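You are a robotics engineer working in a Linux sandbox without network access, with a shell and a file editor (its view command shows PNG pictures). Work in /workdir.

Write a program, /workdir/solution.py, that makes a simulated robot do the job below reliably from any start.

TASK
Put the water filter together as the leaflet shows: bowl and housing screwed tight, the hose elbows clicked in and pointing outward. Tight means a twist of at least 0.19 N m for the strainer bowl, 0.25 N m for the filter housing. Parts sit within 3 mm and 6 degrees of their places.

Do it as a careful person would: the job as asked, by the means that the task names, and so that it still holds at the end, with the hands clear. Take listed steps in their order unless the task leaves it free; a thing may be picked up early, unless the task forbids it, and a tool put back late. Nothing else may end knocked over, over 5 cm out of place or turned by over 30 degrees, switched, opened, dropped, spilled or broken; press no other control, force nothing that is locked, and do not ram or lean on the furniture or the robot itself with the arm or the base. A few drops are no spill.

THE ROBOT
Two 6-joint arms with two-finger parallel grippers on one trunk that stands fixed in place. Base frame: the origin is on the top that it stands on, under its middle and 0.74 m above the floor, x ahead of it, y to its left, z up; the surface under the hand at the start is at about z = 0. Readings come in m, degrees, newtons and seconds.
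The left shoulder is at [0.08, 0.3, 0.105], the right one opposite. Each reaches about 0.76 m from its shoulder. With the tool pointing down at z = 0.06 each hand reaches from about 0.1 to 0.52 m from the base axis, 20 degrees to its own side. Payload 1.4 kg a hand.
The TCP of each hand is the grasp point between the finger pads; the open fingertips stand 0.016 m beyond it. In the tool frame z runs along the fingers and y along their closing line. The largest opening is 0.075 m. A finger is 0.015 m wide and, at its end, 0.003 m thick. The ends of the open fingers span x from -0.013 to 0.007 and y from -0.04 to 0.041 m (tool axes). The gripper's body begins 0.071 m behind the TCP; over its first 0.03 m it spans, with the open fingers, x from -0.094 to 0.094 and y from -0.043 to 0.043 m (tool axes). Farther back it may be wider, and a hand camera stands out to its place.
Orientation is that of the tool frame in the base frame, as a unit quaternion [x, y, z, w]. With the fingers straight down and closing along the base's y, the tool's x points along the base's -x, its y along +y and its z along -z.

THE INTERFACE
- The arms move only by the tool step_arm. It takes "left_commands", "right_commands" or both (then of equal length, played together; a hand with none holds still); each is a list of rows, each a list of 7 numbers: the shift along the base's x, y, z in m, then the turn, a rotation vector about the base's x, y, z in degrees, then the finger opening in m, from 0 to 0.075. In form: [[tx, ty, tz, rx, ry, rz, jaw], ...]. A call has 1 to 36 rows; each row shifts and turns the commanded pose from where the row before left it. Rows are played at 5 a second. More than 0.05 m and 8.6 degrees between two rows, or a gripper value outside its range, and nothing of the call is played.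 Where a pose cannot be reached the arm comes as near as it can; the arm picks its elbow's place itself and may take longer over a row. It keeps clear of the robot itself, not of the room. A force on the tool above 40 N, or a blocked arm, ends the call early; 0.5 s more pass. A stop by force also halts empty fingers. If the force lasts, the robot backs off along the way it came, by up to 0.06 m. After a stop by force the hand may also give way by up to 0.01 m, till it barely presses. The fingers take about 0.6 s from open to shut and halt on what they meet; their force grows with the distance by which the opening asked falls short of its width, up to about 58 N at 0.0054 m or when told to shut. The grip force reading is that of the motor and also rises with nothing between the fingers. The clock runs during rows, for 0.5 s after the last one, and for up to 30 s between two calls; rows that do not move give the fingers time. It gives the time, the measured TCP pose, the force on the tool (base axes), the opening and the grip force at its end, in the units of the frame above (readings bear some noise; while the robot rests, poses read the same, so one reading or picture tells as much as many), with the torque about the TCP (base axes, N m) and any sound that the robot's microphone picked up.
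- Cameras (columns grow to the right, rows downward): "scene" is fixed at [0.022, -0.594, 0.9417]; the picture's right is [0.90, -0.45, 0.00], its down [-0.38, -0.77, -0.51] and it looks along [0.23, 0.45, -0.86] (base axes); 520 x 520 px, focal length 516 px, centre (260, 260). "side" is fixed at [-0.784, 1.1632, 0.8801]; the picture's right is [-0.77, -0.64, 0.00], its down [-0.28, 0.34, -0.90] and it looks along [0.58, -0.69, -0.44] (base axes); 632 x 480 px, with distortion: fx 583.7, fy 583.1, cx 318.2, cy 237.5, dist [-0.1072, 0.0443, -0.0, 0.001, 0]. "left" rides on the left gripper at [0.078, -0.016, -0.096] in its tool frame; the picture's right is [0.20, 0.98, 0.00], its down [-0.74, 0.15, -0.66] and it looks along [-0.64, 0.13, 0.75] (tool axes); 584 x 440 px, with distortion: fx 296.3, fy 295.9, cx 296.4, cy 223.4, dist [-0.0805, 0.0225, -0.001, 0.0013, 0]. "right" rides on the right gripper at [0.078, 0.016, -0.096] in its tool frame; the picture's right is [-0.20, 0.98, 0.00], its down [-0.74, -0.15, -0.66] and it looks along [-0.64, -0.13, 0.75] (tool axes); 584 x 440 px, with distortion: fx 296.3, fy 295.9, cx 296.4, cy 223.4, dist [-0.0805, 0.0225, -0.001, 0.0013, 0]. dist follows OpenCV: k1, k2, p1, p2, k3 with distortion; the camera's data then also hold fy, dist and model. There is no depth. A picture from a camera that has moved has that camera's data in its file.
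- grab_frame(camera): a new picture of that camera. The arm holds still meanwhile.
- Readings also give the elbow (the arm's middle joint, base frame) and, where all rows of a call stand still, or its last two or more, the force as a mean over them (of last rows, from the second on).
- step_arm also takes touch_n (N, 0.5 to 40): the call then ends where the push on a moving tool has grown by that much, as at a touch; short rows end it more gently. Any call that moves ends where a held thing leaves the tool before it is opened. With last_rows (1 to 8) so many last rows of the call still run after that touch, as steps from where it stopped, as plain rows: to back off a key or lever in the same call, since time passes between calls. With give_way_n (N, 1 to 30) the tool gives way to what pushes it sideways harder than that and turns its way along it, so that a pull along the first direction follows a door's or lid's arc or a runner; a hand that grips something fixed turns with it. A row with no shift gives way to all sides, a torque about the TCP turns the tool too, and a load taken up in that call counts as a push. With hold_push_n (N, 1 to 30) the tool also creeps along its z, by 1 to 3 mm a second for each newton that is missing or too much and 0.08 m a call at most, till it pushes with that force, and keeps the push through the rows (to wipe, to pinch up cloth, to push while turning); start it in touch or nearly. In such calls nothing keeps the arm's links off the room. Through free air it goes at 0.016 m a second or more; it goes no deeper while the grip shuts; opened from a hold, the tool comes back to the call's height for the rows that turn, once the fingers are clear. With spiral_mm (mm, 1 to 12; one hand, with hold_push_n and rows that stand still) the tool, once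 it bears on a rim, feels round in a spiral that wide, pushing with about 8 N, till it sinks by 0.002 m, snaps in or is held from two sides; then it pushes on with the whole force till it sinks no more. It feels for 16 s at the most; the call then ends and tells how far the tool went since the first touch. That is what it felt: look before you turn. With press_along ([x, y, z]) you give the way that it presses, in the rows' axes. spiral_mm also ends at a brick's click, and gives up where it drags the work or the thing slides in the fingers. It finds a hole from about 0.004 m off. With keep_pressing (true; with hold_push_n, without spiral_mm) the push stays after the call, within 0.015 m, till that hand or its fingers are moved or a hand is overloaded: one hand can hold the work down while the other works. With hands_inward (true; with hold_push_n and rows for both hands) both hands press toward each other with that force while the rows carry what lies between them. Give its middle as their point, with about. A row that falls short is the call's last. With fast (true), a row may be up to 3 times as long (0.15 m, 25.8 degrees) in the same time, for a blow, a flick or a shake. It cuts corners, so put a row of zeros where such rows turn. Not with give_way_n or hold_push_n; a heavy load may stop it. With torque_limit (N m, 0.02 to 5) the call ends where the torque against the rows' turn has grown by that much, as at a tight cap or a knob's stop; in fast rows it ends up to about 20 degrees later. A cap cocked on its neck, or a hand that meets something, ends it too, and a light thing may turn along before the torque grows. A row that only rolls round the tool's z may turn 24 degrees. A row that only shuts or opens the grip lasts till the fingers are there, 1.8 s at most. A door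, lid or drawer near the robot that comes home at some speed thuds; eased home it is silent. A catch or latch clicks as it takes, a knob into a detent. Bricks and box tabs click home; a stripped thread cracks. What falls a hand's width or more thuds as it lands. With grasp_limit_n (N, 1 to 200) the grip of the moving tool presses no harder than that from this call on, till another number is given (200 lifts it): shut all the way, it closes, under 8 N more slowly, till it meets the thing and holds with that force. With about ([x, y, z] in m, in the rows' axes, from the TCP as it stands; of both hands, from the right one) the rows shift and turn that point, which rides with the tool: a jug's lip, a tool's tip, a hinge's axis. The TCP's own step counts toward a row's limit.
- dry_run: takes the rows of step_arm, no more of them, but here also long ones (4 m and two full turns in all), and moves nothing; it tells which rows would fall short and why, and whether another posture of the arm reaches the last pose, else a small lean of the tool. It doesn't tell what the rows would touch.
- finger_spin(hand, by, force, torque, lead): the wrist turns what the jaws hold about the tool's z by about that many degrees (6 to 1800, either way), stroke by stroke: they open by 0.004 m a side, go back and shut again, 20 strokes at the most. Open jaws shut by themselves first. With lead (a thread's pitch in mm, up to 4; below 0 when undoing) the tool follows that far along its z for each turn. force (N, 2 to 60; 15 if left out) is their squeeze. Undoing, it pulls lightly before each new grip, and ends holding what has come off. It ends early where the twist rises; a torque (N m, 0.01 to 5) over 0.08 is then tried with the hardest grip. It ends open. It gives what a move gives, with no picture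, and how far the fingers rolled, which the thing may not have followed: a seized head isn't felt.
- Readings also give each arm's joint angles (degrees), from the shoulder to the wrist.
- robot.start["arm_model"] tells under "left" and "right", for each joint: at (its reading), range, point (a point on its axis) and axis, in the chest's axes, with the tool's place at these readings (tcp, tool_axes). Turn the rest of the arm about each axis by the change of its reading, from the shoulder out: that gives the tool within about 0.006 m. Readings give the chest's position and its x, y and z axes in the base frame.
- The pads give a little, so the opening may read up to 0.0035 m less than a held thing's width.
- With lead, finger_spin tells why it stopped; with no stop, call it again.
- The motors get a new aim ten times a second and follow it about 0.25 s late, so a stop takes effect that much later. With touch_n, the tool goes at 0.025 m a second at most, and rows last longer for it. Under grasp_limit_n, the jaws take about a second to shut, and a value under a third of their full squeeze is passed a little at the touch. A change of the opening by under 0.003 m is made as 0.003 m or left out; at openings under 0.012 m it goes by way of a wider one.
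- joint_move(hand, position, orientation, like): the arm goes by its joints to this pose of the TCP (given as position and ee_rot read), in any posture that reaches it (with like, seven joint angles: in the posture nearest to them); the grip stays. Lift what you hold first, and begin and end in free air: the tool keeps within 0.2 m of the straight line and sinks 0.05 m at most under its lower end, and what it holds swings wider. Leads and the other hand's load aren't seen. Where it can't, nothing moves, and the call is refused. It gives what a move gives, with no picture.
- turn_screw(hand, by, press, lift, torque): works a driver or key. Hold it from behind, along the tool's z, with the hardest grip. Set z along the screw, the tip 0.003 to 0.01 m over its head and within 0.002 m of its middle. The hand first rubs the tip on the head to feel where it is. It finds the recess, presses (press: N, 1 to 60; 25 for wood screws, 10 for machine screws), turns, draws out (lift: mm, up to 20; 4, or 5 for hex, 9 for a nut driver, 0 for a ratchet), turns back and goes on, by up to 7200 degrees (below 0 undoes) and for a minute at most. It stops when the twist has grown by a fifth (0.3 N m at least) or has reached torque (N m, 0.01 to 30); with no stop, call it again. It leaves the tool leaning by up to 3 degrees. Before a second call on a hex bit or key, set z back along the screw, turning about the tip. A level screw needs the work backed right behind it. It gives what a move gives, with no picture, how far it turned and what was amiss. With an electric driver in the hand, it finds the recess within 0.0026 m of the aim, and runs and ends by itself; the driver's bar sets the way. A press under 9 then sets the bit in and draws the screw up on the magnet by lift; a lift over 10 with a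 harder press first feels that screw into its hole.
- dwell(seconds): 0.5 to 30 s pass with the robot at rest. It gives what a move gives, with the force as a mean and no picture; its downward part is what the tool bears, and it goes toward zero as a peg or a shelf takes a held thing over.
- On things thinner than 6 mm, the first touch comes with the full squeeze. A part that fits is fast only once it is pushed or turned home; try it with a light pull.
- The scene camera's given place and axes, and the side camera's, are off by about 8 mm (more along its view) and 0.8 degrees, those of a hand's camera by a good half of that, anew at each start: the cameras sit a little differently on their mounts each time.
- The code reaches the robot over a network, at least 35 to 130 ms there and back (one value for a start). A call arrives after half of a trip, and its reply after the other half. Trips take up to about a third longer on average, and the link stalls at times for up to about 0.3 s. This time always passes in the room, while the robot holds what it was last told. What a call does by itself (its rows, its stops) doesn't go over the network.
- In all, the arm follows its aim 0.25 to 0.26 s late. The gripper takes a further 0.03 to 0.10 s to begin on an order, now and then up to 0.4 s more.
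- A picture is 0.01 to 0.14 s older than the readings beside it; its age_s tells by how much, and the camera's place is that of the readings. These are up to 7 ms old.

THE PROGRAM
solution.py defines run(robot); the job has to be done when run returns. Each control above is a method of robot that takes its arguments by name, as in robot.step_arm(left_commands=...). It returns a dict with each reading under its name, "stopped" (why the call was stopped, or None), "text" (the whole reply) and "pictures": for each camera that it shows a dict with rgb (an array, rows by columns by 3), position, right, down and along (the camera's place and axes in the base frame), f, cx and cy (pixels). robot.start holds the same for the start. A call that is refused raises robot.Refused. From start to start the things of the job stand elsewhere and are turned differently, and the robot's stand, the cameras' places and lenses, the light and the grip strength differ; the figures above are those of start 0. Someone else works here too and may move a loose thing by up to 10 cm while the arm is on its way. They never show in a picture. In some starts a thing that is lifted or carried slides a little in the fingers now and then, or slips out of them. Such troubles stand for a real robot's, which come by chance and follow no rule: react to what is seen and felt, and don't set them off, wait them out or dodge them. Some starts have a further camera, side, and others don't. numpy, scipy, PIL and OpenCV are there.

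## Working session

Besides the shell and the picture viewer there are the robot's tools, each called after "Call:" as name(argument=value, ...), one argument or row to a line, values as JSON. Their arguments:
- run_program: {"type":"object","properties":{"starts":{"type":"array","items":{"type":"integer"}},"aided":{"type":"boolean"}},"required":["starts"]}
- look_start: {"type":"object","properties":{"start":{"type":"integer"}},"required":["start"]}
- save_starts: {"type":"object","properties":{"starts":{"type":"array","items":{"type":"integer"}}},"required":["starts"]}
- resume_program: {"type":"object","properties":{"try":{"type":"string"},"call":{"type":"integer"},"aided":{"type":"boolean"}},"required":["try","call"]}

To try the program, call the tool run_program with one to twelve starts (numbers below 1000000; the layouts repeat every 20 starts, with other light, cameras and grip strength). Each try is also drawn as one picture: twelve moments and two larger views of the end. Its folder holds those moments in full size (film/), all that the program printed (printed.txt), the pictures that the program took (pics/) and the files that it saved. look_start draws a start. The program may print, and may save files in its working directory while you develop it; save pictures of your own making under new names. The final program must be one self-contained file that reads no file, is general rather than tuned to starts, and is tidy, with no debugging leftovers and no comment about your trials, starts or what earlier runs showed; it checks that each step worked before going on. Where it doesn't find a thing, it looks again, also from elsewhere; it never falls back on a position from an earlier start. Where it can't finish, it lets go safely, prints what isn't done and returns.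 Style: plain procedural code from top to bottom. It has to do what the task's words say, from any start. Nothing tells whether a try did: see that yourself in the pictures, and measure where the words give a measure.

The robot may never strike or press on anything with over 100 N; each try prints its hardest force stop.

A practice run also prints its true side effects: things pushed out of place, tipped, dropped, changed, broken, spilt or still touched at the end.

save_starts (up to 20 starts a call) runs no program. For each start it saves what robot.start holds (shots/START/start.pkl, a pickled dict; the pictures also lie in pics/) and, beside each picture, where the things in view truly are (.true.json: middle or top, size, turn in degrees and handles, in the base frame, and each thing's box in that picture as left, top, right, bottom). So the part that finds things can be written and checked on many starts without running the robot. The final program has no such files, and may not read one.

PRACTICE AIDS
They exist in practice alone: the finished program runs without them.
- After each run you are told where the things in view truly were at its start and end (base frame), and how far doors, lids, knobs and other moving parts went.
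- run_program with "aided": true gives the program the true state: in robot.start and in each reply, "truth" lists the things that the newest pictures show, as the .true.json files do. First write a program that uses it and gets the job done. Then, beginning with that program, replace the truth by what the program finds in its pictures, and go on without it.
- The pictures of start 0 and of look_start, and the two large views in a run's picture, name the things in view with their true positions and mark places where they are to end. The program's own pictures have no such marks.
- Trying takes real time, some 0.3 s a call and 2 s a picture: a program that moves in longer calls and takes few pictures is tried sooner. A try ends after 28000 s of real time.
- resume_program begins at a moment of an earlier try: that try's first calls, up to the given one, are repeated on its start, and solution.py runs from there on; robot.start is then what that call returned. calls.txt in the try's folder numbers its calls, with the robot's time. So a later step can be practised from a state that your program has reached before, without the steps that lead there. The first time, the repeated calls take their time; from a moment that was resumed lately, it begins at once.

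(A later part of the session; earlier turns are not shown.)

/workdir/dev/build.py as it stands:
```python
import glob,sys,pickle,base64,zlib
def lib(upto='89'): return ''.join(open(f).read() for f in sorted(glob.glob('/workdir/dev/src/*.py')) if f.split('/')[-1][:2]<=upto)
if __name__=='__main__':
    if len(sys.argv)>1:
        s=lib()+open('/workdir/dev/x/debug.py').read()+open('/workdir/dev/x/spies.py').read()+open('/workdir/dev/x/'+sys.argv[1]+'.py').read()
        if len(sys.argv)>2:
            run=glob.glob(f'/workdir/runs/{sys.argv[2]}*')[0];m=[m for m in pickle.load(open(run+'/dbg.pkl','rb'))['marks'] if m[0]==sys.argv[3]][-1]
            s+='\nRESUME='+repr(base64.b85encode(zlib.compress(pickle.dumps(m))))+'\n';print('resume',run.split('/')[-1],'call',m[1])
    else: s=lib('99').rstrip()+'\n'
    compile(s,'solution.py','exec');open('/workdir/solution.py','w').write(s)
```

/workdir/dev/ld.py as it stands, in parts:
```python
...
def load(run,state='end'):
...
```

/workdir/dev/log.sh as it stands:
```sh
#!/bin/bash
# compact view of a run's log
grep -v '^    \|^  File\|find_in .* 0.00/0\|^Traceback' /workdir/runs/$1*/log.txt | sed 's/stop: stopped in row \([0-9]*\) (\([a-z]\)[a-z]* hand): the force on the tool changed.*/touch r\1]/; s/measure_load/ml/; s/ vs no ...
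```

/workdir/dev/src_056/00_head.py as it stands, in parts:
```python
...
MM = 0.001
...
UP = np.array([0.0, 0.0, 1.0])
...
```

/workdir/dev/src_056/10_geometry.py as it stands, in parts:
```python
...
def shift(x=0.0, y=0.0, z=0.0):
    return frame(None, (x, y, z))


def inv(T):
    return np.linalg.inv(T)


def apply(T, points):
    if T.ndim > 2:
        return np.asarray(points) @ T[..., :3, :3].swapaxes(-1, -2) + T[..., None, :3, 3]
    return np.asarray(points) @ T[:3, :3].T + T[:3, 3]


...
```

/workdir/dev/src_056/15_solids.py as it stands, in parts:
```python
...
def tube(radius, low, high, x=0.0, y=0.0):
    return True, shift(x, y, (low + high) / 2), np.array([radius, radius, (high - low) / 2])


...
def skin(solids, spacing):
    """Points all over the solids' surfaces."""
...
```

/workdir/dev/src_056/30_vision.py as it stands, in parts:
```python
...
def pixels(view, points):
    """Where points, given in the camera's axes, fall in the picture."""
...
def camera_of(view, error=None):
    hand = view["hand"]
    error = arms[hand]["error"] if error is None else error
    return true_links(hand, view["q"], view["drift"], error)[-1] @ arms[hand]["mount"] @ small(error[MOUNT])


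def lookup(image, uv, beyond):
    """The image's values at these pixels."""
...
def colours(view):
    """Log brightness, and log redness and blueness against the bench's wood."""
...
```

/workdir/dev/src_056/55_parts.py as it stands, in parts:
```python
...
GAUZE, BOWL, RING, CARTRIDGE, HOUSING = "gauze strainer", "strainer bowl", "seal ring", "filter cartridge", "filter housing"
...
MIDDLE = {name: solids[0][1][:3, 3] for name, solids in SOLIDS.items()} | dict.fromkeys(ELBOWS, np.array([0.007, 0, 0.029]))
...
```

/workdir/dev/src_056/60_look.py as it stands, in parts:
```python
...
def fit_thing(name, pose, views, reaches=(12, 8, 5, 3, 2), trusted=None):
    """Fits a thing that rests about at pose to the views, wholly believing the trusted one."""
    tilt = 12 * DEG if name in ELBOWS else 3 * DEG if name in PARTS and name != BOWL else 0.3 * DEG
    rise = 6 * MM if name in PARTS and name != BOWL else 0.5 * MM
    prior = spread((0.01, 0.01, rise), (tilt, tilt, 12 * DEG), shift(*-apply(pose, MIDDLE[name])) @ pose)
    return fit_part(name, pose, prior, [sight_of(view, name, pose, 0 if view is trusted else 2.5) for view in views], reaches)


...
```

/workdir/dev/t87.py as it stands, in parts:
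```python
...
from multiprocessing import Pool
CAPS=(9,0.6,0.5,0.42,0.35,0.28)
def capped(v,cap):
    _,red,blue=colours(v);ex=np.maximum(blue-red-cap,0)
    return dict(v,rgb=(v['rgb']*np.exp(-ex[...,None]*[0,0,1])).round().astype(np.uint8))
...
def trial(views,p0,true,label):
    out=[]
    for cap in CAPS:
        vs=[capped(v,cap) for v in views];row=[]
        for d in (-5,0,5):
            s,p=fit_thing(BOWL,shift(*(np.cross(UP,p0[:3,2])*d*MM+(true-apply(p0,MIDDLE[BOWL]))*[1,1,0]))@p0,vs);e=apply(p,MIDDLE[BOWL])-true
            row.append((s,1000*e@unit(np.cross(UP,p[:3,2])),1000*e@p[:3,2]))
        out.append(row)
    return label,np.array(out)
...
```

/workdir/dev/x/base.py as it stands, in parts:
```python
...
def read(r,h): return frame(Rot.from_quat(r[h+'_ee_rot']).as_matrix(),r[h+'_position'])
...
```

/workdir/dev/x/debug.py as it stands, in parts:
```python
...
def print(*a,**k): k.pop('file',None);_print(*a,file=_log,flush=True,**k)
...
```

```bash
cd /workdir/dev; python3 - <<'E'
s=open('t87.py').read()
s=s.replace("CAPS=(9,0.6,0.5,0.42,0.35,0.28)","CAPS=(100,60,50,40,30,20)")
s=s.replace("def capped(v,cap):\n    _,red,blue=colours(v);","def capped(v,cap,pose):\n    _,red,blue=colours(v);uv=pixels(v,apply(inv(camera_of(v))@pose,skin([tube(0.016,0.006,0.052)],0.005)));uv=uv[~lookup(v['mask'],uv,True)];cap=np.percentile(lookup(blue-red,uv,0),cap) if len(uv) else 9;")
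s=s.replace("vs=[capped(v,cap) for v in views];row=[]","row=[]")
s=s.replace("s,p=fit_thing(BOWL,shift(*(np.cross(UP,p0[:3,2])*d*MM+(true-apply(p0,MIDDLE[BOWL]))*[1,1,0]))@p0,vs)","p1=shift(*(np.cross(UP,p0[:3,2])*d*MM+(true-apply(p0,MIDDLE[BOWL]))*[1,1,0]))@p0;s,p=fit_thing(BOWL,p1,[capped(v,cap,p1) for v in views])")
open('t88.py','w').write(s)
E
python3 t88.py; grep -n "^SPARE" src/*.py
```

```text
close 24
  cap 100: share mean 0.76 min 0.59 p10 0.66 across rms 4.3 max 11.7 spread 10.2 along rms 1.7 max 5.2
  cap 60: share mean 0.78 min 0.62 p10 0.67 across rms 3.0 max 6.9 spread 3.7 along rms 1.6 max 4.7
  cap 50: share mean 0.78 min 0.61 p10 0.68 across rms 3.0 max 6.9 spread 4.4 along rms 1.5 max 4.6
  cap 40: share mean 0.79 min 0.61 p10 0.70 across rms 3.0 max 7.0 spread 5.0 along rms 1.7 max 4.3
  cap 30: share mean 0.78 min 0.60 p10 0.69 across rms 2.9 max 6.9 spread 4.3 along rms 1.7 max 4.1
  cap 20: share mean 0.79 min 0.48 p10 0.68 across rms 2.8 max 7.9 spread 10.5 along rms 1.6 max 3.7
all 21
  cap 100: share mean 0.73 min 0.60 p10 0.64 across rms 2.1 max 5.6 spread 5.6 along rms 1.9 max 4.1
  cap 60: share mean 0.73 min 0.56 p10 0.63 across rms 2.0 max 4.9 spread 5.8 along rms 2.2 max 4.5
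  cap 50: share mean 0.73 min 0.57 p10 0.62 across rms 1.9 max 3.9 spread 4.8 along rms 2.2 max 4.9
  cap 40: share mean 0.73 min 0.55 p10 0.62 across rms 1.9 max 3.7 spread 5.6 along rms 2.2 max 5.1
  cap 30: share mean 0.72 min 0.55 p10 0.62 across rms 1.9 max 3.8 spread 6.9 along rms 1.9 max 4.0
  cap 20: share mean 0.72 min 0.56 p10 0.61 across rms 2.0 max 5.2 spread 5.0 along rms 2.0 max 4.2
survey 20
  cap 100: share mean 0.74 min 0.55 p10 0.65 across rms 2.0 max 4.1 spread 2.0 along rms 2.1 max 3.8
  cap 60: share mean 0.74 min 0.53 p10 0.63 across rms 1.8 max 3.3 spread 1.2 along rms 1.9 max 3.2
  cap 50: share mean 0.74 min 0.54 p10 0.63 across rms 1.8 max 3.6 spread 1.3 along rms 1.9 max 3.1
  cap 40: share mean 0.75 min 0.56 p10 0.64 across rms 1.7 max 3.1 spread 1.3 along rms 1.9 max 3.3
  cap 30: share mean 0.74 min 0.47 p10 0.63 across rms 1.7 max 3.0 spread 1.5 along rms 1.9 max 3.2
  cap 20: share mean 0.74 min 0.47 p10 0.62 across rms 1.6 max 3.3 spread 1.8 along rms 1.9 max 3.2
066_start439 close [0.72 0.69 0.71 0.75 0.72 0.77] [-0.5 -2.2 -1.9  0.2 -1.  -0.3]
066_start439 all [0.64 0.62 0.58 0.57 0.58 0.56] [3.9 3.5 2.6 2.9 2.8 3.1]
066_start439 survey [0.57 0.55 0.54 0.56 0.54 0.51] [-1.2 -1.3 -1.  -0.8 -0.8 -0.3]
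067_start439 close [0.75 0.63 0.67 0.81 0.75 0.75] [-3.5 -1.1 -1.1 -4.2 -3.1 -2.6]
067_start439 close [0.72 0.68 0.7  0.69 0.7  0.7 ] [-4.3 -4.8 -4.8 -4.3 -3.9 -4.2]
067_start439 close [0.66 0.63 0.63 0.62 0.6  0.61] [-4.2 -4.1 -3.9 -3.3 -3.4 -3.7]
src/70_grasp.py:5:SPARE = 0.016
```

```bash
cd /workdir/dev; python3 build.py; cp ../solution.py final_068.py; python3 build.py full; cat odd.sh
```

```text
#!/bin/bash
# what was unusual in runs
for d in /workdir/runs/$1*; do r=$(basename $d); echo "--- $r $(grep -c 'mark .* done' $d/log.txt) done, $(grep '^  t ' $d/log.txt | tail -1)"; ./log.sh $r 2000 | grep -o 'FAILED.*\|[a-z_]* FAILED.*\|[a-z_]* False.*\|find_on_head [a-z ]* None\|search_for.*\|set_aside.*\|move_out.*\|Unfinished.*\|Refused.*\|[A-Za-z]*Error.*\|out of reach.*\|the held thing.*\| None \|found [0-9] .*\|found 10.*\|find_in.*\|sink ..spiral.*\|touch_top.*\|push False.*\|force on the tool.*' | sed 's/out of reach, approached as far as the arm can: row [0-9, ]*//' | cut -c1-70 | tr '\n' '|' | cut -c1-${2:-700}; echo; done
```

Call:
run_program(
  starts=[515,516,517,518,519,520,521,522,523,524,528,539],
  aided=true,
)

```text
start 515: the program ran to its end; ended at 2466 s after 934 calls; force stops 0; side effects: none; picture: runs/068_start515/film.png
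truly, at the start (base frame, m): gauze strainer middle [0.465, 0.238, 0.02], turned 22.0 degrees; seal ring middle [0.322, -0.211, 0.02], turned 78.0 degrees; filter cartridge middle [0.218, -0.206, 0.04], turned 5.0 degrees; strainer bowl middle [0.306, 0.46, 0.024], turned -9.0 degrees; filter housing middle [0.481, 0.024, 0.029], turned 66.0 degrees; hose elbow middle [0.424, 0.135, 0.008], turned 39.0 degrees; hose elbow middle [0.238, 0.328, 0.008], turned -65.0 degrees; elbow block middle [0.425, 0.39, 0.013], turned -90.0 degrees; seal rest middle [0.322, -0.211, 0.009], turned -102.0 degrees; filter leaflet middle [0.671, 0.123, 0.133], turned -91.0 degrees
truly, at the end (base frame, m): gauze strainer middle [0.351, 0.148, 0.074], turned 4.0 degrees; seal ring middle [0.35, 0.056, 0.044], turned 156.0 degrees; filter cartridge middle [0.35, 0.055, 0.098], turned 59.0 degrees; strainer bowl middle [0.35, 0.148, 0.071], turned -179.0 degrees; filter housing middle [0.35, 0.055, 0.095], turned -153.0 degrees; hose elbow middle [0.35, 0.238, 0.047], turned -91.0 degrees; hose elbow middle [0.35, -0.038, 0.047], turned -90.0 degrees; elbow block middle [0.425, 0.39, 0.013], turned -90.0 degrees; seal rest middle [0.322, -0.21, 0.009], turned -102.0 degrees

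start 516: the program ran to its end; ended at 1989 s after 802 calls; force stops 0; side effects: none; picture: runs/068_start516/film.png
truly, at the start (base frame, m): gauze strainer middle [0.574, 0.352, 0.02], turned 0.0 degrees; seal ring middle [0.302, -0.267, 0.02], turned 112.0 degrees; filter cartridge middle [0.428, -0.302, 0.04], turned 19.0 degrees; strainer bowl middle [0.296, 0.264, 0.024], turned 172.0 degrees; filter housing middle [0.517, -0.329, 0.029], turned -93.0 degrees; hose elbow middle [0.268, 0.141, 0.013], turned 121.0 degrees; hose elbow middle [0.286, 0.449, 0.008], turned 108.0 degrees; seal rest middle [0.302, -0.267, 0.009], turned -68.0 degrees; elbow block middle [0.425, 0.34, 0.013], turned -90.0 degrees; filter leaflet middle [0.591, -0.012, 0.133], turned -90.0 degrees
truly, at the end (base frame, m): gauze strainer middle [0.35, 0.098, 0.074], turned -29.0 degrees; seal ring middle [0.351, 0.005, 0.044], turned 130.0 degrees; filter cartridge middle [0.35, 0.006, 0.098], turned 63.0 degrees; strainer bowl middle [0.35, 0.098, 0.071], turned -138.0 degrees; filter housing middle [0.35, 0.005, 0.095], turned -153.0 degrees; hose elbow middle [0.35, 0.188, 0.047], turned -90.0 degrees; hose elbow middle [0.35, -0.088, 0.047], turned -90.0 degrees; seal rest middle [0.302, -0.267, 0.009], turned -68.0 degrees; elbow block middle [0.425, 0.34, 0.013], turned -90.0 degrees

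start 517: the program ran to its end; ended at 2267 s after 875 calls; force stops 0; side effects: none; picture: runs/068_start517/film.png
truly, at the start (base frame, m): gauze strainer middle [0.352, 0.362, 0.02], turned -178.0 degrees; seal ring middle [0.244, -0.38, 0.02], turned 123.0 degrees; filter cartridge middle [0.23, -0.157, 0.04], turned 15.0 degrees; strainer bowl middle [0.218, -0.061, 0.024], turned 34.0 degrees; filter housing middle [0.384, -0.511, 0.029], turned 82.0 degrees; hose elbow middle [0.23, 0.06, 0.008], turned 125.0 degrees; hose elbow middle [0.194, 0.175, 0.008], turned -129.0 degrees; elbow block middle [0.425, 0.19, 0.013], turned -90.0 degrees; seal rest middle [0.244, -0.38, 0.009], turned -57.0 degrees; filter leaflet middle [0.579, 0.025, 0.133], turned -92.0 degrees
truly, at the end (base frame, m): gauze strainer middle [0.351, -0.052, 0.074], turned 115.0 degrees; seal ring middle [0.349, -0.145, 0.044], turned 143.0 degrees; filter cartridge middle [0.35, -0.145, 0.098], turned -4.0 degrees; strainer bowl middle [0.35, -0.052, 0.071], turned 90.0 degrees; filter housing middle [0.35, -0.145, 0.095], turned -156.0 degrees; hose elbow middle [0.35, 0.038, 0.047], turned -89.0 degrees; hose elbow middle [0.35, -0.238, 0.047], turned -91.0 degrees; seal rest middle [0.244, -0.38, 0.009], turned -57.0 degrees; elbow block middle [0.425, 0.19, 0.013], turned -90.0 degrees

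start 518: the program ran to its end; ended at 2270 s after 880 calls; force stops 0; side effects: none; picture: runs/068_start518/film.png
truly, at the start (base frame, m): gauze strainer middle [0.444, 0.466, 0.02], turned -62.0 degrees; seal ring middle [0.215, -0.123, 0.02], turned 63.0 degrees; filter cartridge middle [0.471, -0.024, 0.04], turned 42.0 degrees; strainer bowl middle [0.214, 0.256, 0.024], turned -38.0 degrees; filter housing middle [0.318, -0.366, 0.029], turned -48.0 degrees; hose elbow middle [0.353, 0.316, 0.008], turned 67.0 degrees; hose elbow middle [0.435, 0.072, 0.012], turned 54.0 degrees; elbow block middle [0.425, 0.34, 0.013], turned -90.0 degrees; seal rest middle [0.215, -0.123, 0.009], turned -117.0 degrees; filter leaflet middle [0.646, 0.151, 0.133], turned -86.0 degrees
truly, at the end (base frame, m): gauze strainer middle [0.35, 0.098, 0.074], turned -128.0 degrees; seal ring middle [0.35, 0.005, 0.044], turned 33.0 degrees; filter cartridge middle [0.35, 0.005, 0.098], turned 24.0 degrees; strainer bowl middle [0.35, 0.098, 0.071], turned 150.0 degrees; filter housing middle [0.35, 0.005, 0.095], turned -140.0 degrees; hose elbow middle [0.35, 0.188, 0.047], turned -90.0 degrees; hose elbow middle [0.35, -0.088, 0.047], turned -90.0 degrees; elbow block middle [0.425, 0.34, 0.013], turned -90.0 degrees; seal rest middle [0.215, -0.123, 0.009], turned -117.0 degrees

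start 519: the program ran to its end; ended at 1994 s after 809 calls; force stops 0; side effects: none; picture: runs/068_start519/film.png
truly, at the start (base frame, m): gauze strainer middle [0.514, 0.246, 0.02], turned 43.0 degrees; seal ring middle [0.389, -0.386, 0.02], turned 92.0 degrees; filter cartridge middle [0.429, -0.045, 0.04], turned -87.0 degrees; strainer bowl middle [0.151, 0.206, 0.024], turned -38.0 degrees; filter housing middle [0.22, -0.431, 0.029], turned -80.0 degrees; hose elbow middle [0.26, 0.227, 0.008], turned -31.0 degrees; hose elbow middle [0.278, 0.033, 0.013], turned -101.0 degrees; elbow block middle [0.425, 0.19, 0.013], turned -90.0 degrees; seal rest middle [0.389, -0.386, 0.009], turned -88.0 degrees; filter leaflet middle [0.584, -0.23, 0.133], turned -93.0 degrees
truly, at the end (base frame, m): gauze strainer middle [0.351, -0.052, 0.074], turned 10.0 degrees; seal ring middle [0.351, -0.146, 0.044], turned 121.0 degrees; filter cartridge middle [0.35, -0.144, 0.098], turned -98.0 degrees; strainer bowl middle [0.35, -0.052, 0.071], turned 150.0 degrees; filter housing middle [0.35, -0.145, 0.095], turned -152.0 degrees; hose elbow middle [0.35, 0.038, 0.047], turned -90.0 degrees; hose elbow middle [0.35, -0.238, 0.047], turned -90.0 degrees; seal rest middle [0.389, -0.386, 0.009], turned -88.0 degrees; elbow block middle [0.425, 0.19, 0.013], turned -90.0 degrees; filter leaflet middle [0.584, -0.23, 0.133], turned -93.0 degrees

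start 520: the program ran to its end; ended at 2148 s after 852 calls; force stops 0; side effects: none; picture: runs/068_start520/film.png
truly, at the start (base frame, m): gauze strainer middle [0.287, 0.211, 0.02], turned -105.0 degrees; seal ring middle [0.271, -0.29, 0.02], turned 65.0 degrees; filter cartridge middle [0.287, -0.459, 0.04], turned 159.0 degrees; strainer bowl middle [0.162, 0.207, 0.024], turned 65.0 degrees; filter housing middle [0.502, -0.279, 0.029], turned -43.0 degrees; hose elbow middle [0.26, 0.431, 0.008], turned 85.0 degrees; hose elbow middle [0.219, 0.08, 0.014], turned 53.0 degrees; elbow block middle [0.375, 0.29, 0.013], turned -90.0 degrees; seal rest middle [0.271, -0.29, 0.009], turned -115.0 degrees; filter leaflet middle [0.591, 0.039, 0.133], turned -82.0 degrees
truly, at the end (base frame, m):

start 521: the program ran to its end; ended at 1975 s after 835 calls; force stops 0; side effects: none; picture: runs/068_start521/film.png
truly, at the start (base frame, m): gauze strainer middle [0.453, 0.143, 0.02], turned -48.0 degrees; seal ring middle [0.232, -0.177, 0.02], turned 81.0 degrees; filter cartridge middle [0.44, 0.035, 0.04], turned 135.0 degrees; strainer bowl middle [0.332, 0.453, 0.024], turned -121.0 degrees; filter housing middle [0.439, -0.262, 0.029], turned -119.0 degrees; hose elbow middle [0.232, 0.034, 0.008], turned 174.0 degrees; hose elbow middle [0.261, 0.267, 0.008], turned 7.0 degrees; elbow block middle [0.425, 0.29, 0.013], turned -90.0 degrees; seal rest middle [0.232, -0.177, 0.009], turned -99.0 degrees; filter leaflet middle [0.662, 0.006, 0.133], turned -94.0 degrees
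truly, at the end (base frame, m): gauze strainer middle [0.349, 0.048, 0.074], turned -67.0 degrees; seal ring middle [0.35, -0.045, 0.044], turned 22.0 degrees; filter cartridge middle [0.351, -0.045, 0.098], turned 141.0 degrees; strainer bowl middle [0.35, 0.048, 0.071], turned -140.0 degrees; filter housing middle [0.35, -0.045, 0.095], turned 28.0 degrees; hose elbow middle [0.35, 0.138, 0.047], turned -89.0 degrees; hose elbow middle [0.35, -0.138, 0.047], turned -89.0 degrees; seal rest middle [0.232, -0.177, 0.009], turned -99.0 degrees; elbow block middle [0.425, 0.29, 0.013], turned -90.0 degrees

start 522: the program ran to its end; ended at 2201 s after 888 calls; force stops 0; side effects: none; picture: runs/068_start522/film.png
truly, at the start (base frame, m): gauze strainer middle [0.252, 0.112, 0.02], turned 139.0 degrees; seal ring middle [0.37, -0.483, 0.02], turned 67.0 degrees; filter cartridge middle [0.099, -0.475, 0.04], turned -65.0 degrees; strainer bowl middle [0.258, -0.024, 0.024], turned -175.0 degrees; filter housing middle [0.244, -0.363, 0.029], turned 64.0 degrees; hose elbow middle [0.289, 0.18, 0.008], turned -31.0 degrees; hose elbow middle [0.345, -0.021, 0.013], turned 173.0 degrees; seal rest middle [0.37, -0.483, 0.009], turned -113.0 degrees; elbow block middle [0.425, 0.09, 0.013], turned -90.0 degrees; filter leaflet middle [0.64, -0.145, 0.133], turned -79.0 degrees
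truly, at the end (base frame, m): gauze strainer middle [0.35, -0.153, 0.074], turned 96.0 degrees; seal ring middle [0.35, -0.244, 0.044], turned 90.0 degrees; filter cartridge middle [0.35, -0.245, 0.098], turned 61.0 degrees; strainer bowl middle [0.35, -0.152, 0.071], turned 136.0 degrees; filter housing middle [0.35, -0.245, 0.095], turned -128.0 degrees; hose elbow middle [0.35, -0.062, 0.047], turned -90.0 degrees; hose elbow middle [0.35, -0.338, 0.047], turned -90.0 degrees; seal rest middle [0.37, -0.483, 0.009], turned -113.0 degrees; elbow block middle [0.425, 0.09, 0.013], turned -90.0 degrees

start 523: the program ran to its end; ended at 2162 s after 864 calls; force stops 0; side effects: none; picture: runs/068_start523/film.png
truly, at the start (base frame, m): gauze strainer middle [0.463, 0.234, 0.02], turned -60.0 degrees; seal ring middle [0.373, -0.103, 0.02], turned 96.0 degrees; filter cartridge middle [0.224, 0.185, 0.04], turned 17.0 degrees; strainer bowl middle [0.246, 0.448, 0.024], turned 141.0 degrees; filter housing middle [0.491, -0.201, 0.029], turned 3.0 degrees; hose elbow middle [0.464, 0.355, 0.008], turned 112.0 degrees; hose elbow middle [0.15, 0.452, 0.008], turned -165.0 degrees; elbow block middle [0.425, 0.49, 0.013], turned -90.0 degrees; seal rest middle [0.373, -0.103, 0.009], turned -84.0 degrees; filter leaflet middle [0.653, 0.294, 0.133], turned -86.0 degrees
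truly, at the end (base frame, m): gauze strainer middle [0.351, 0.248, 0.074], turned -62.0 degrees; seal ring middle [0.35, 0.155, 0.044], turned 60.0 degrees; filter cartridge middle [0.349, 0.155, 0.098], turned 24.0 degrees; strainer bowl middle [0.35, 0.248, 0.071], turned -87.0 degrees; filter housing middle [0.35, 0.155, 0.095], turned -163.0 degrees; hose elbow middle [0.35, 0.338, 0.047], turned -90.0 degrees; hose elbow middle [0.35, 0.062, 0.047], turned -90.0 degrees; elbow block middle [0.425, 0.49, 0.013], turned -90.0 degrees; seal rest middle [0.373, -0.103, 0.009], turned -84.0 degrees

start 524: the program ran to its end; ended at 2217 s after 905 calls; force stops 0; side effects: none; picture: runs/068_start524/film.png
truly, at the start (base frame, m): gauze strainer middle [0.509, 0.27, 0.02], turned 45.0 degrees; seal ring middle [0.167, -0.253, 0.02], turned 75.0 degrees; filter cartridge middle [0.169, -0.136, 0.04], turned -54.0 degrees; strainer bowl middle [0.198, 0.335, 0.024], turned -7.0 degrees; filter housing middle [0.442, -0.176, 0.029], turned -16.0 degrees; hose elbow middle [0.427, -0.036, 0.008], turned 111.0 degrees; hose elbow middle [0.155, 0.181, 0.008], turned 152.0 degrees; elbow block middle [0.375, 0.24, 0.013], turned -90.0 degrees; filter leaflet middle [0.619, -0.156, 0.133], turned -88.0 degrees; seal rest middle [0.167, -0.253, 0.009], turned -105.0 degrees
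truly, at the end (base frame, m): gauze strainer middle [0.3, -0.002, 0.074], turned -10.0 degrees; seal ring middle [0.3, -0.095, 0.044], turned -135.0 degrees; filter cartridge middle [0.3, -0.094, 0.098], turned -73.0 degrees; strainer bowl middle [0.3, -0.002, 0.071], turned 127.0 degrees; filter housing middle [0.3, -0.095, 0.095], turned -152.0 degrees; hose elbow middle [0.3, 0.088, 0.047], turned -89.0 degrees; hose elbow middle [0.3, -0.188, 0.047], turned -90.0 degrees; seal rest middle [0.167, -0.253, 0.009], turned -105.0 degrees; elbow block middle [0.375, 0.24, 0.013], turned -90.0 degrees

start 528: the program ran to its end; ended at 1931 s after 828 calls; force stops 0; side effects: none; picture: runs/068_start528/film.png
truly, at the start (base frame, m): gauze strainer middle [0.46, -0.017, 0.02], turned -41.0 degrees; seal ring middle [0.247, -0.222, 0.02], turned 104.0 degrees; filter cartridge middle [0.482, -0.091, 0.04], turned 165.0 degrees; strainer bowl middle [0.379, 0.461, 0.024], turned 56.0 degrees; filter housing middle [0.451, -0.28, 0.029], turned 105.0 degrees; hose elbow middle [0.266, 0.175, 0.013], turned 131.0 degrees; hose elbow middle [0.26, 0.373, 0.031], turned 24.0 degrees; elbow block middle [0.297, 0.325, 0.013], turned -76.0 degrees; seal rest middle [0.247, -0.222, 0.009], turned -76.0 degrees; filter leaflet middle [0.639, -0.009, 0.133], turned -91.0 degrees
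truly, at the end (base frame, m): gauze strainer middle [0.35, 0.098, 0.074], turned -34.0 degrees; seal ring middle [0.35, 0.005, 0.044], turned 131.0 degrees; filter cartridge middle [0.35, 0.006, 0.098], turned -176.0 degrees; strainer bowl middle [0.35, 0.098, 0.071], turned -174.0 degrees; filter housing middle [0.35, 0.005, 0.095], turned -139.0 degrees; hose elbow middle [0.35, 0.188, 0.047], turned -89.0 degrees; hose elbow middle [0.35, -0.088, 0.047], turned -91.0 degrees; elbow block middle [0.297, 0.325, 0.013], turned -76.0 degrees; seal rest middle [0.247, -0.222, 0.009], turned -76.0 degrees

start 539: the program ran to its end; ended at 2183 s after 847 calls; force stops 0; side effects: none; picture: runs/068_start539/film.png
truly, at the start (base frame, m): gauze strainer middle [0.514, 0.246, 0.02], turned 43.0 degrees; seal ring middle [0.389, -0.386, 0.02], turned 92.0 degrees; filter cartridge middle [0.429, -0.045, 0.04], turned -87.0 degrees; strainer bowl middle [0.151, 0.206, 0.024], turned -38.0 degrees; filter housing middle [0.22, -0.431, 0.029], turned -80.0 degrees; hose elbow middle [0.26, 0.227, 0.008], turned -31.0 degrees; hose elbow middle [0.278, 0.033, 0.013], turned -101.0 degrees; elbow block middle [0.425, 0.19, 0.013], turned -90.0 degrees; seal rest middle [0.389, -0.386, 0.009], turned -88.0 degrees; filter leaflet middle [0.584, -0.23, 0.133], turned -93.0 degrees
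truly, at the end (base frame, m): gauze strainer middle [0.35, -0.052, 0.074], turned 7.0 degrees; seal ring middle [0.35, -0.145, 0.044], turned 103.0 degrees; filter cartridge middle [0.351, -0.145, 0.098], turned -97.0 degrees; strainer bowl middle [0.35, -0.052, 0.071], turned 139.0 degrees; filter housing middle [0.35, -0.145, 0.095], turned -150.0 degrees; hose elbow middle [0.35, 0.038, 0.047], turned -89.0 degrees; hose elbow middle [0.35, -0.238, 0.047], turned -88.0 degrees; seal rest middle [0.389, -0.386, 0.009], turned -88.0 degrees; elbow block middle [0.425, 0.19, 0.013], turned -90.0 degrees; filter leaflet middle [0.584, -0.23, 0.133], turned -93.0 degrees
```

```bash
cd /workdir/dev; python3 build.py; ./odd.sh 068 600; tail -8 ../runs/068_start520/log.txt | cut -c1-160; python3 - <<'E'
import pickle
D=pickle.load(open('/workdir/runs/068_start520/dbg.pkl','rb'));last={}
for v in D['views']+[{'truth':D['truth']}]:
    for t in v['truth'] or []: last[(t['name'],round(t['centre'][1],1) if 'elbow' in t['name'] else 0)]=(t['centre'],t['yaw'])
for k,v in last.items(): print(k,v)
E
```

```text
--- 068_start515 7 done,   t 2459.3 cpu 225
shows_inner_part False| None |(row 3: the arm would meet the robot's body; short by 0.005 m and 0.0 |pick FAILED|the held thing left the tool; the commanded pose is now the ]|bring_down False at [-2.3 7.2 10.7]|find_in orange elbow 0.83/1|search_for orange elbow [342.9 -25.6 68.4]|set_aside done|find_in orange elbow 0.36/2|find_in orange elbow 0.78/1|search_for orange elbow [338.8 -26.4 59.7]|

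--- 068_start516 7 done,   t 1984.5 cpu 156
route FAILED pad 0|go FAILED after 0|

--- 068_start517 7 done,   t 2262.3 cpu 183
find_in gauze 0.83/2|find_in bowl 0.63/3|the held thing left the tool; the commanded pose is now the ]|pick FAILED|

--- 068_start518 7 done,   t 2264.6 cpu 160
find_in gauze 0.35/3|move_out orange elbow 20 calls|sink ['spiral_mm'][-0.1 -1.2 -0.3]|pick FAILED|sink ['spiral_mm'][-2.4 0.4 -0.3]|

--- 068_start519 7 done,   t 1990.4 cpu 170
find_in bowl 0.48/3|find_in bowl 0.62/3|shows_inner_part False|shows_inner_part False|sink ['spiral_mm'][-1.4 1. 1.7]|sink ['spiral_mm'][-1.4 -0.6 1.4]|

--- 068_start520 7 done,   t 2144.0 cpu 173
find_in bowl 0.69/3|find_in gauze 0.75/2|the held thing left the tool; the commanded pose is now the ]|go FAILED after 1|search_for gauze [381. 180.5 19.2]|set_aside done|ml False [57, 58] [-1.2 -0. -1.3] [-0.2 0.3 0. ]|sink ['spiral_mm'][-4.3 -1.9 8.6]|

--- 068_start521 7 done,   t 1970.4 cpu 121
find_in bowl 0.66/2|sink ['spiral_mm'][-1.4 -0.4 1.3]|

--- 068_start522 7 done,   t 2196.6 cpu 154
find_in cartridge 0.33/3|find_in gauze 0.80/3|the held thing left the tool; the commanded pose is now th ]| None |sink ['spiral_mm'][-2.2 1.7 1.5]|

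--- 068_start523 7 done,   t 2154.3 cpu 152
route FAILED pad 0|go FAILED after 0|pick FAILED|the held thing left the tool; the commanded pose is now the ]|pick FAILED|sink ['spiral_mm'][ 0.8 1.6 -0.1]|

--- 068_start524 7 done,   t 2212.7 cpu 175
sink ['spiral_mm'][-2.4 -3.1 7.5]|touch_top right at [-0.2 0.5 4.8]|

--- 068_start528 7 done,   t 1925.5 cpu 118
find_in bowl 0.69/2|sink ['spiral_mm'][-3.2 -2.2 7.3]|

--- 068_start539 7 done,   t 2176.0 cpu 158
find_in seal ring 0.84/3|find_in bowl 0.58/3|find_in bowl 0.58/3|find_in bowl 0.61/3|the held thing left the tool; the commanded pose is now the ]|go FAILED after 1|search_for green elbow [269.1 97.3 8.1]|set_aside done|sink ['spiral_mm'][ 0.3 -3.4 1.2]|

== mark orange elbow on call 817 view 141
  find_on_head orange elbow [-0.1  0.2  0.7] [  0.3  -0.  -83.6]
  plan_twist right -83.6..0.0 w48 lean -0.0
  close_on True gap 47.0 force 44.4
  push True 4
  find_on_head orange elbow [-0.1  0.   0.1] [-0.   0.2 -0.2]
== mark orange elbow done call 851 view 145
  t 2144.0 cpu 173
('gauze strainer', 0) ([0.301, 0.048, 0.074], -79.0)
('seal ring', 0) ([0.271, -0.29, 0.02], 65.0)
('filter cartridge', 0) ([0.287, -0.459, 0.04], 159.0)
('strainer bowl', 0) ([0.162, 0.207, 0.024], 65.0)
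('filter housing', 0) ([0.502, -0.279, 0.029], -43.0)
('hose elbow', 0.4) ([0.26, 0.431, 0.008], 85.0)
('hose elbow', 0.1) ([0.219, 0.08, 0.014], 53.0)
('seal rest', 0) ([0.271, -0.29, 0.009], -115.0)
('elbow block', 0.3) ([0.375, 0.29, 0.013], -90.0)
('filter leaflet', 0) ([0.591, 0.039, 0.133], -82.0)
```

View /workdir/runs/068_start520/film.png

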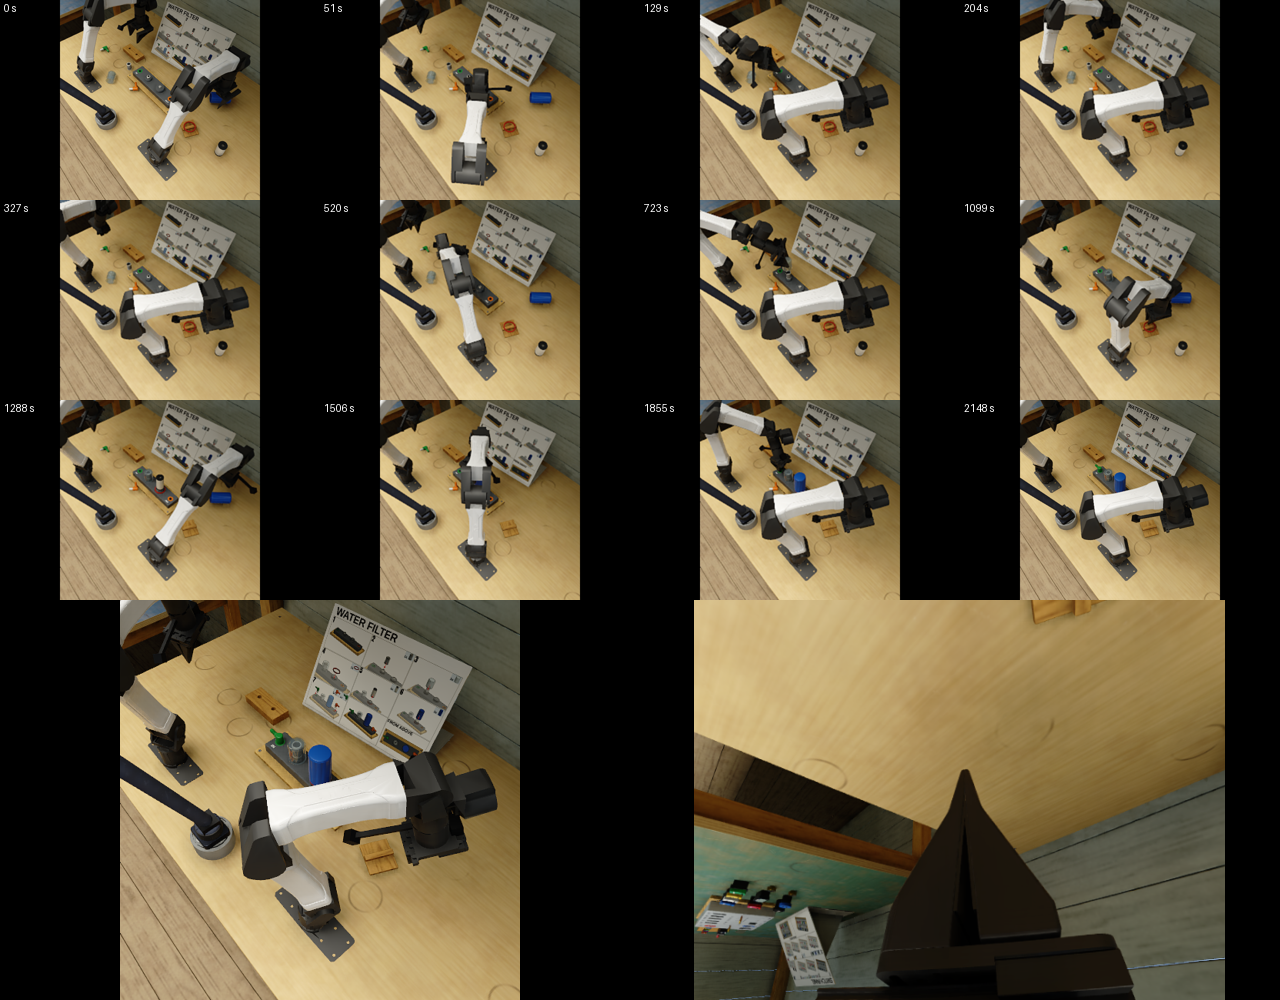

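```bash
cd /workdir/dev && python3 build.py && cmp /workdir/solution.py final_068.py && wc -l /workdir/solution.py && ls /workdir; python3 -m py_compile /workdir/solution.py && echo ok; grep -n "open(\|truth\|imwrite\|pickle" /workdir/solution.py | head
```

```text
2434 /workdir/solution.py
dev
pics
runs
shots
solution.py
start0
ok
```

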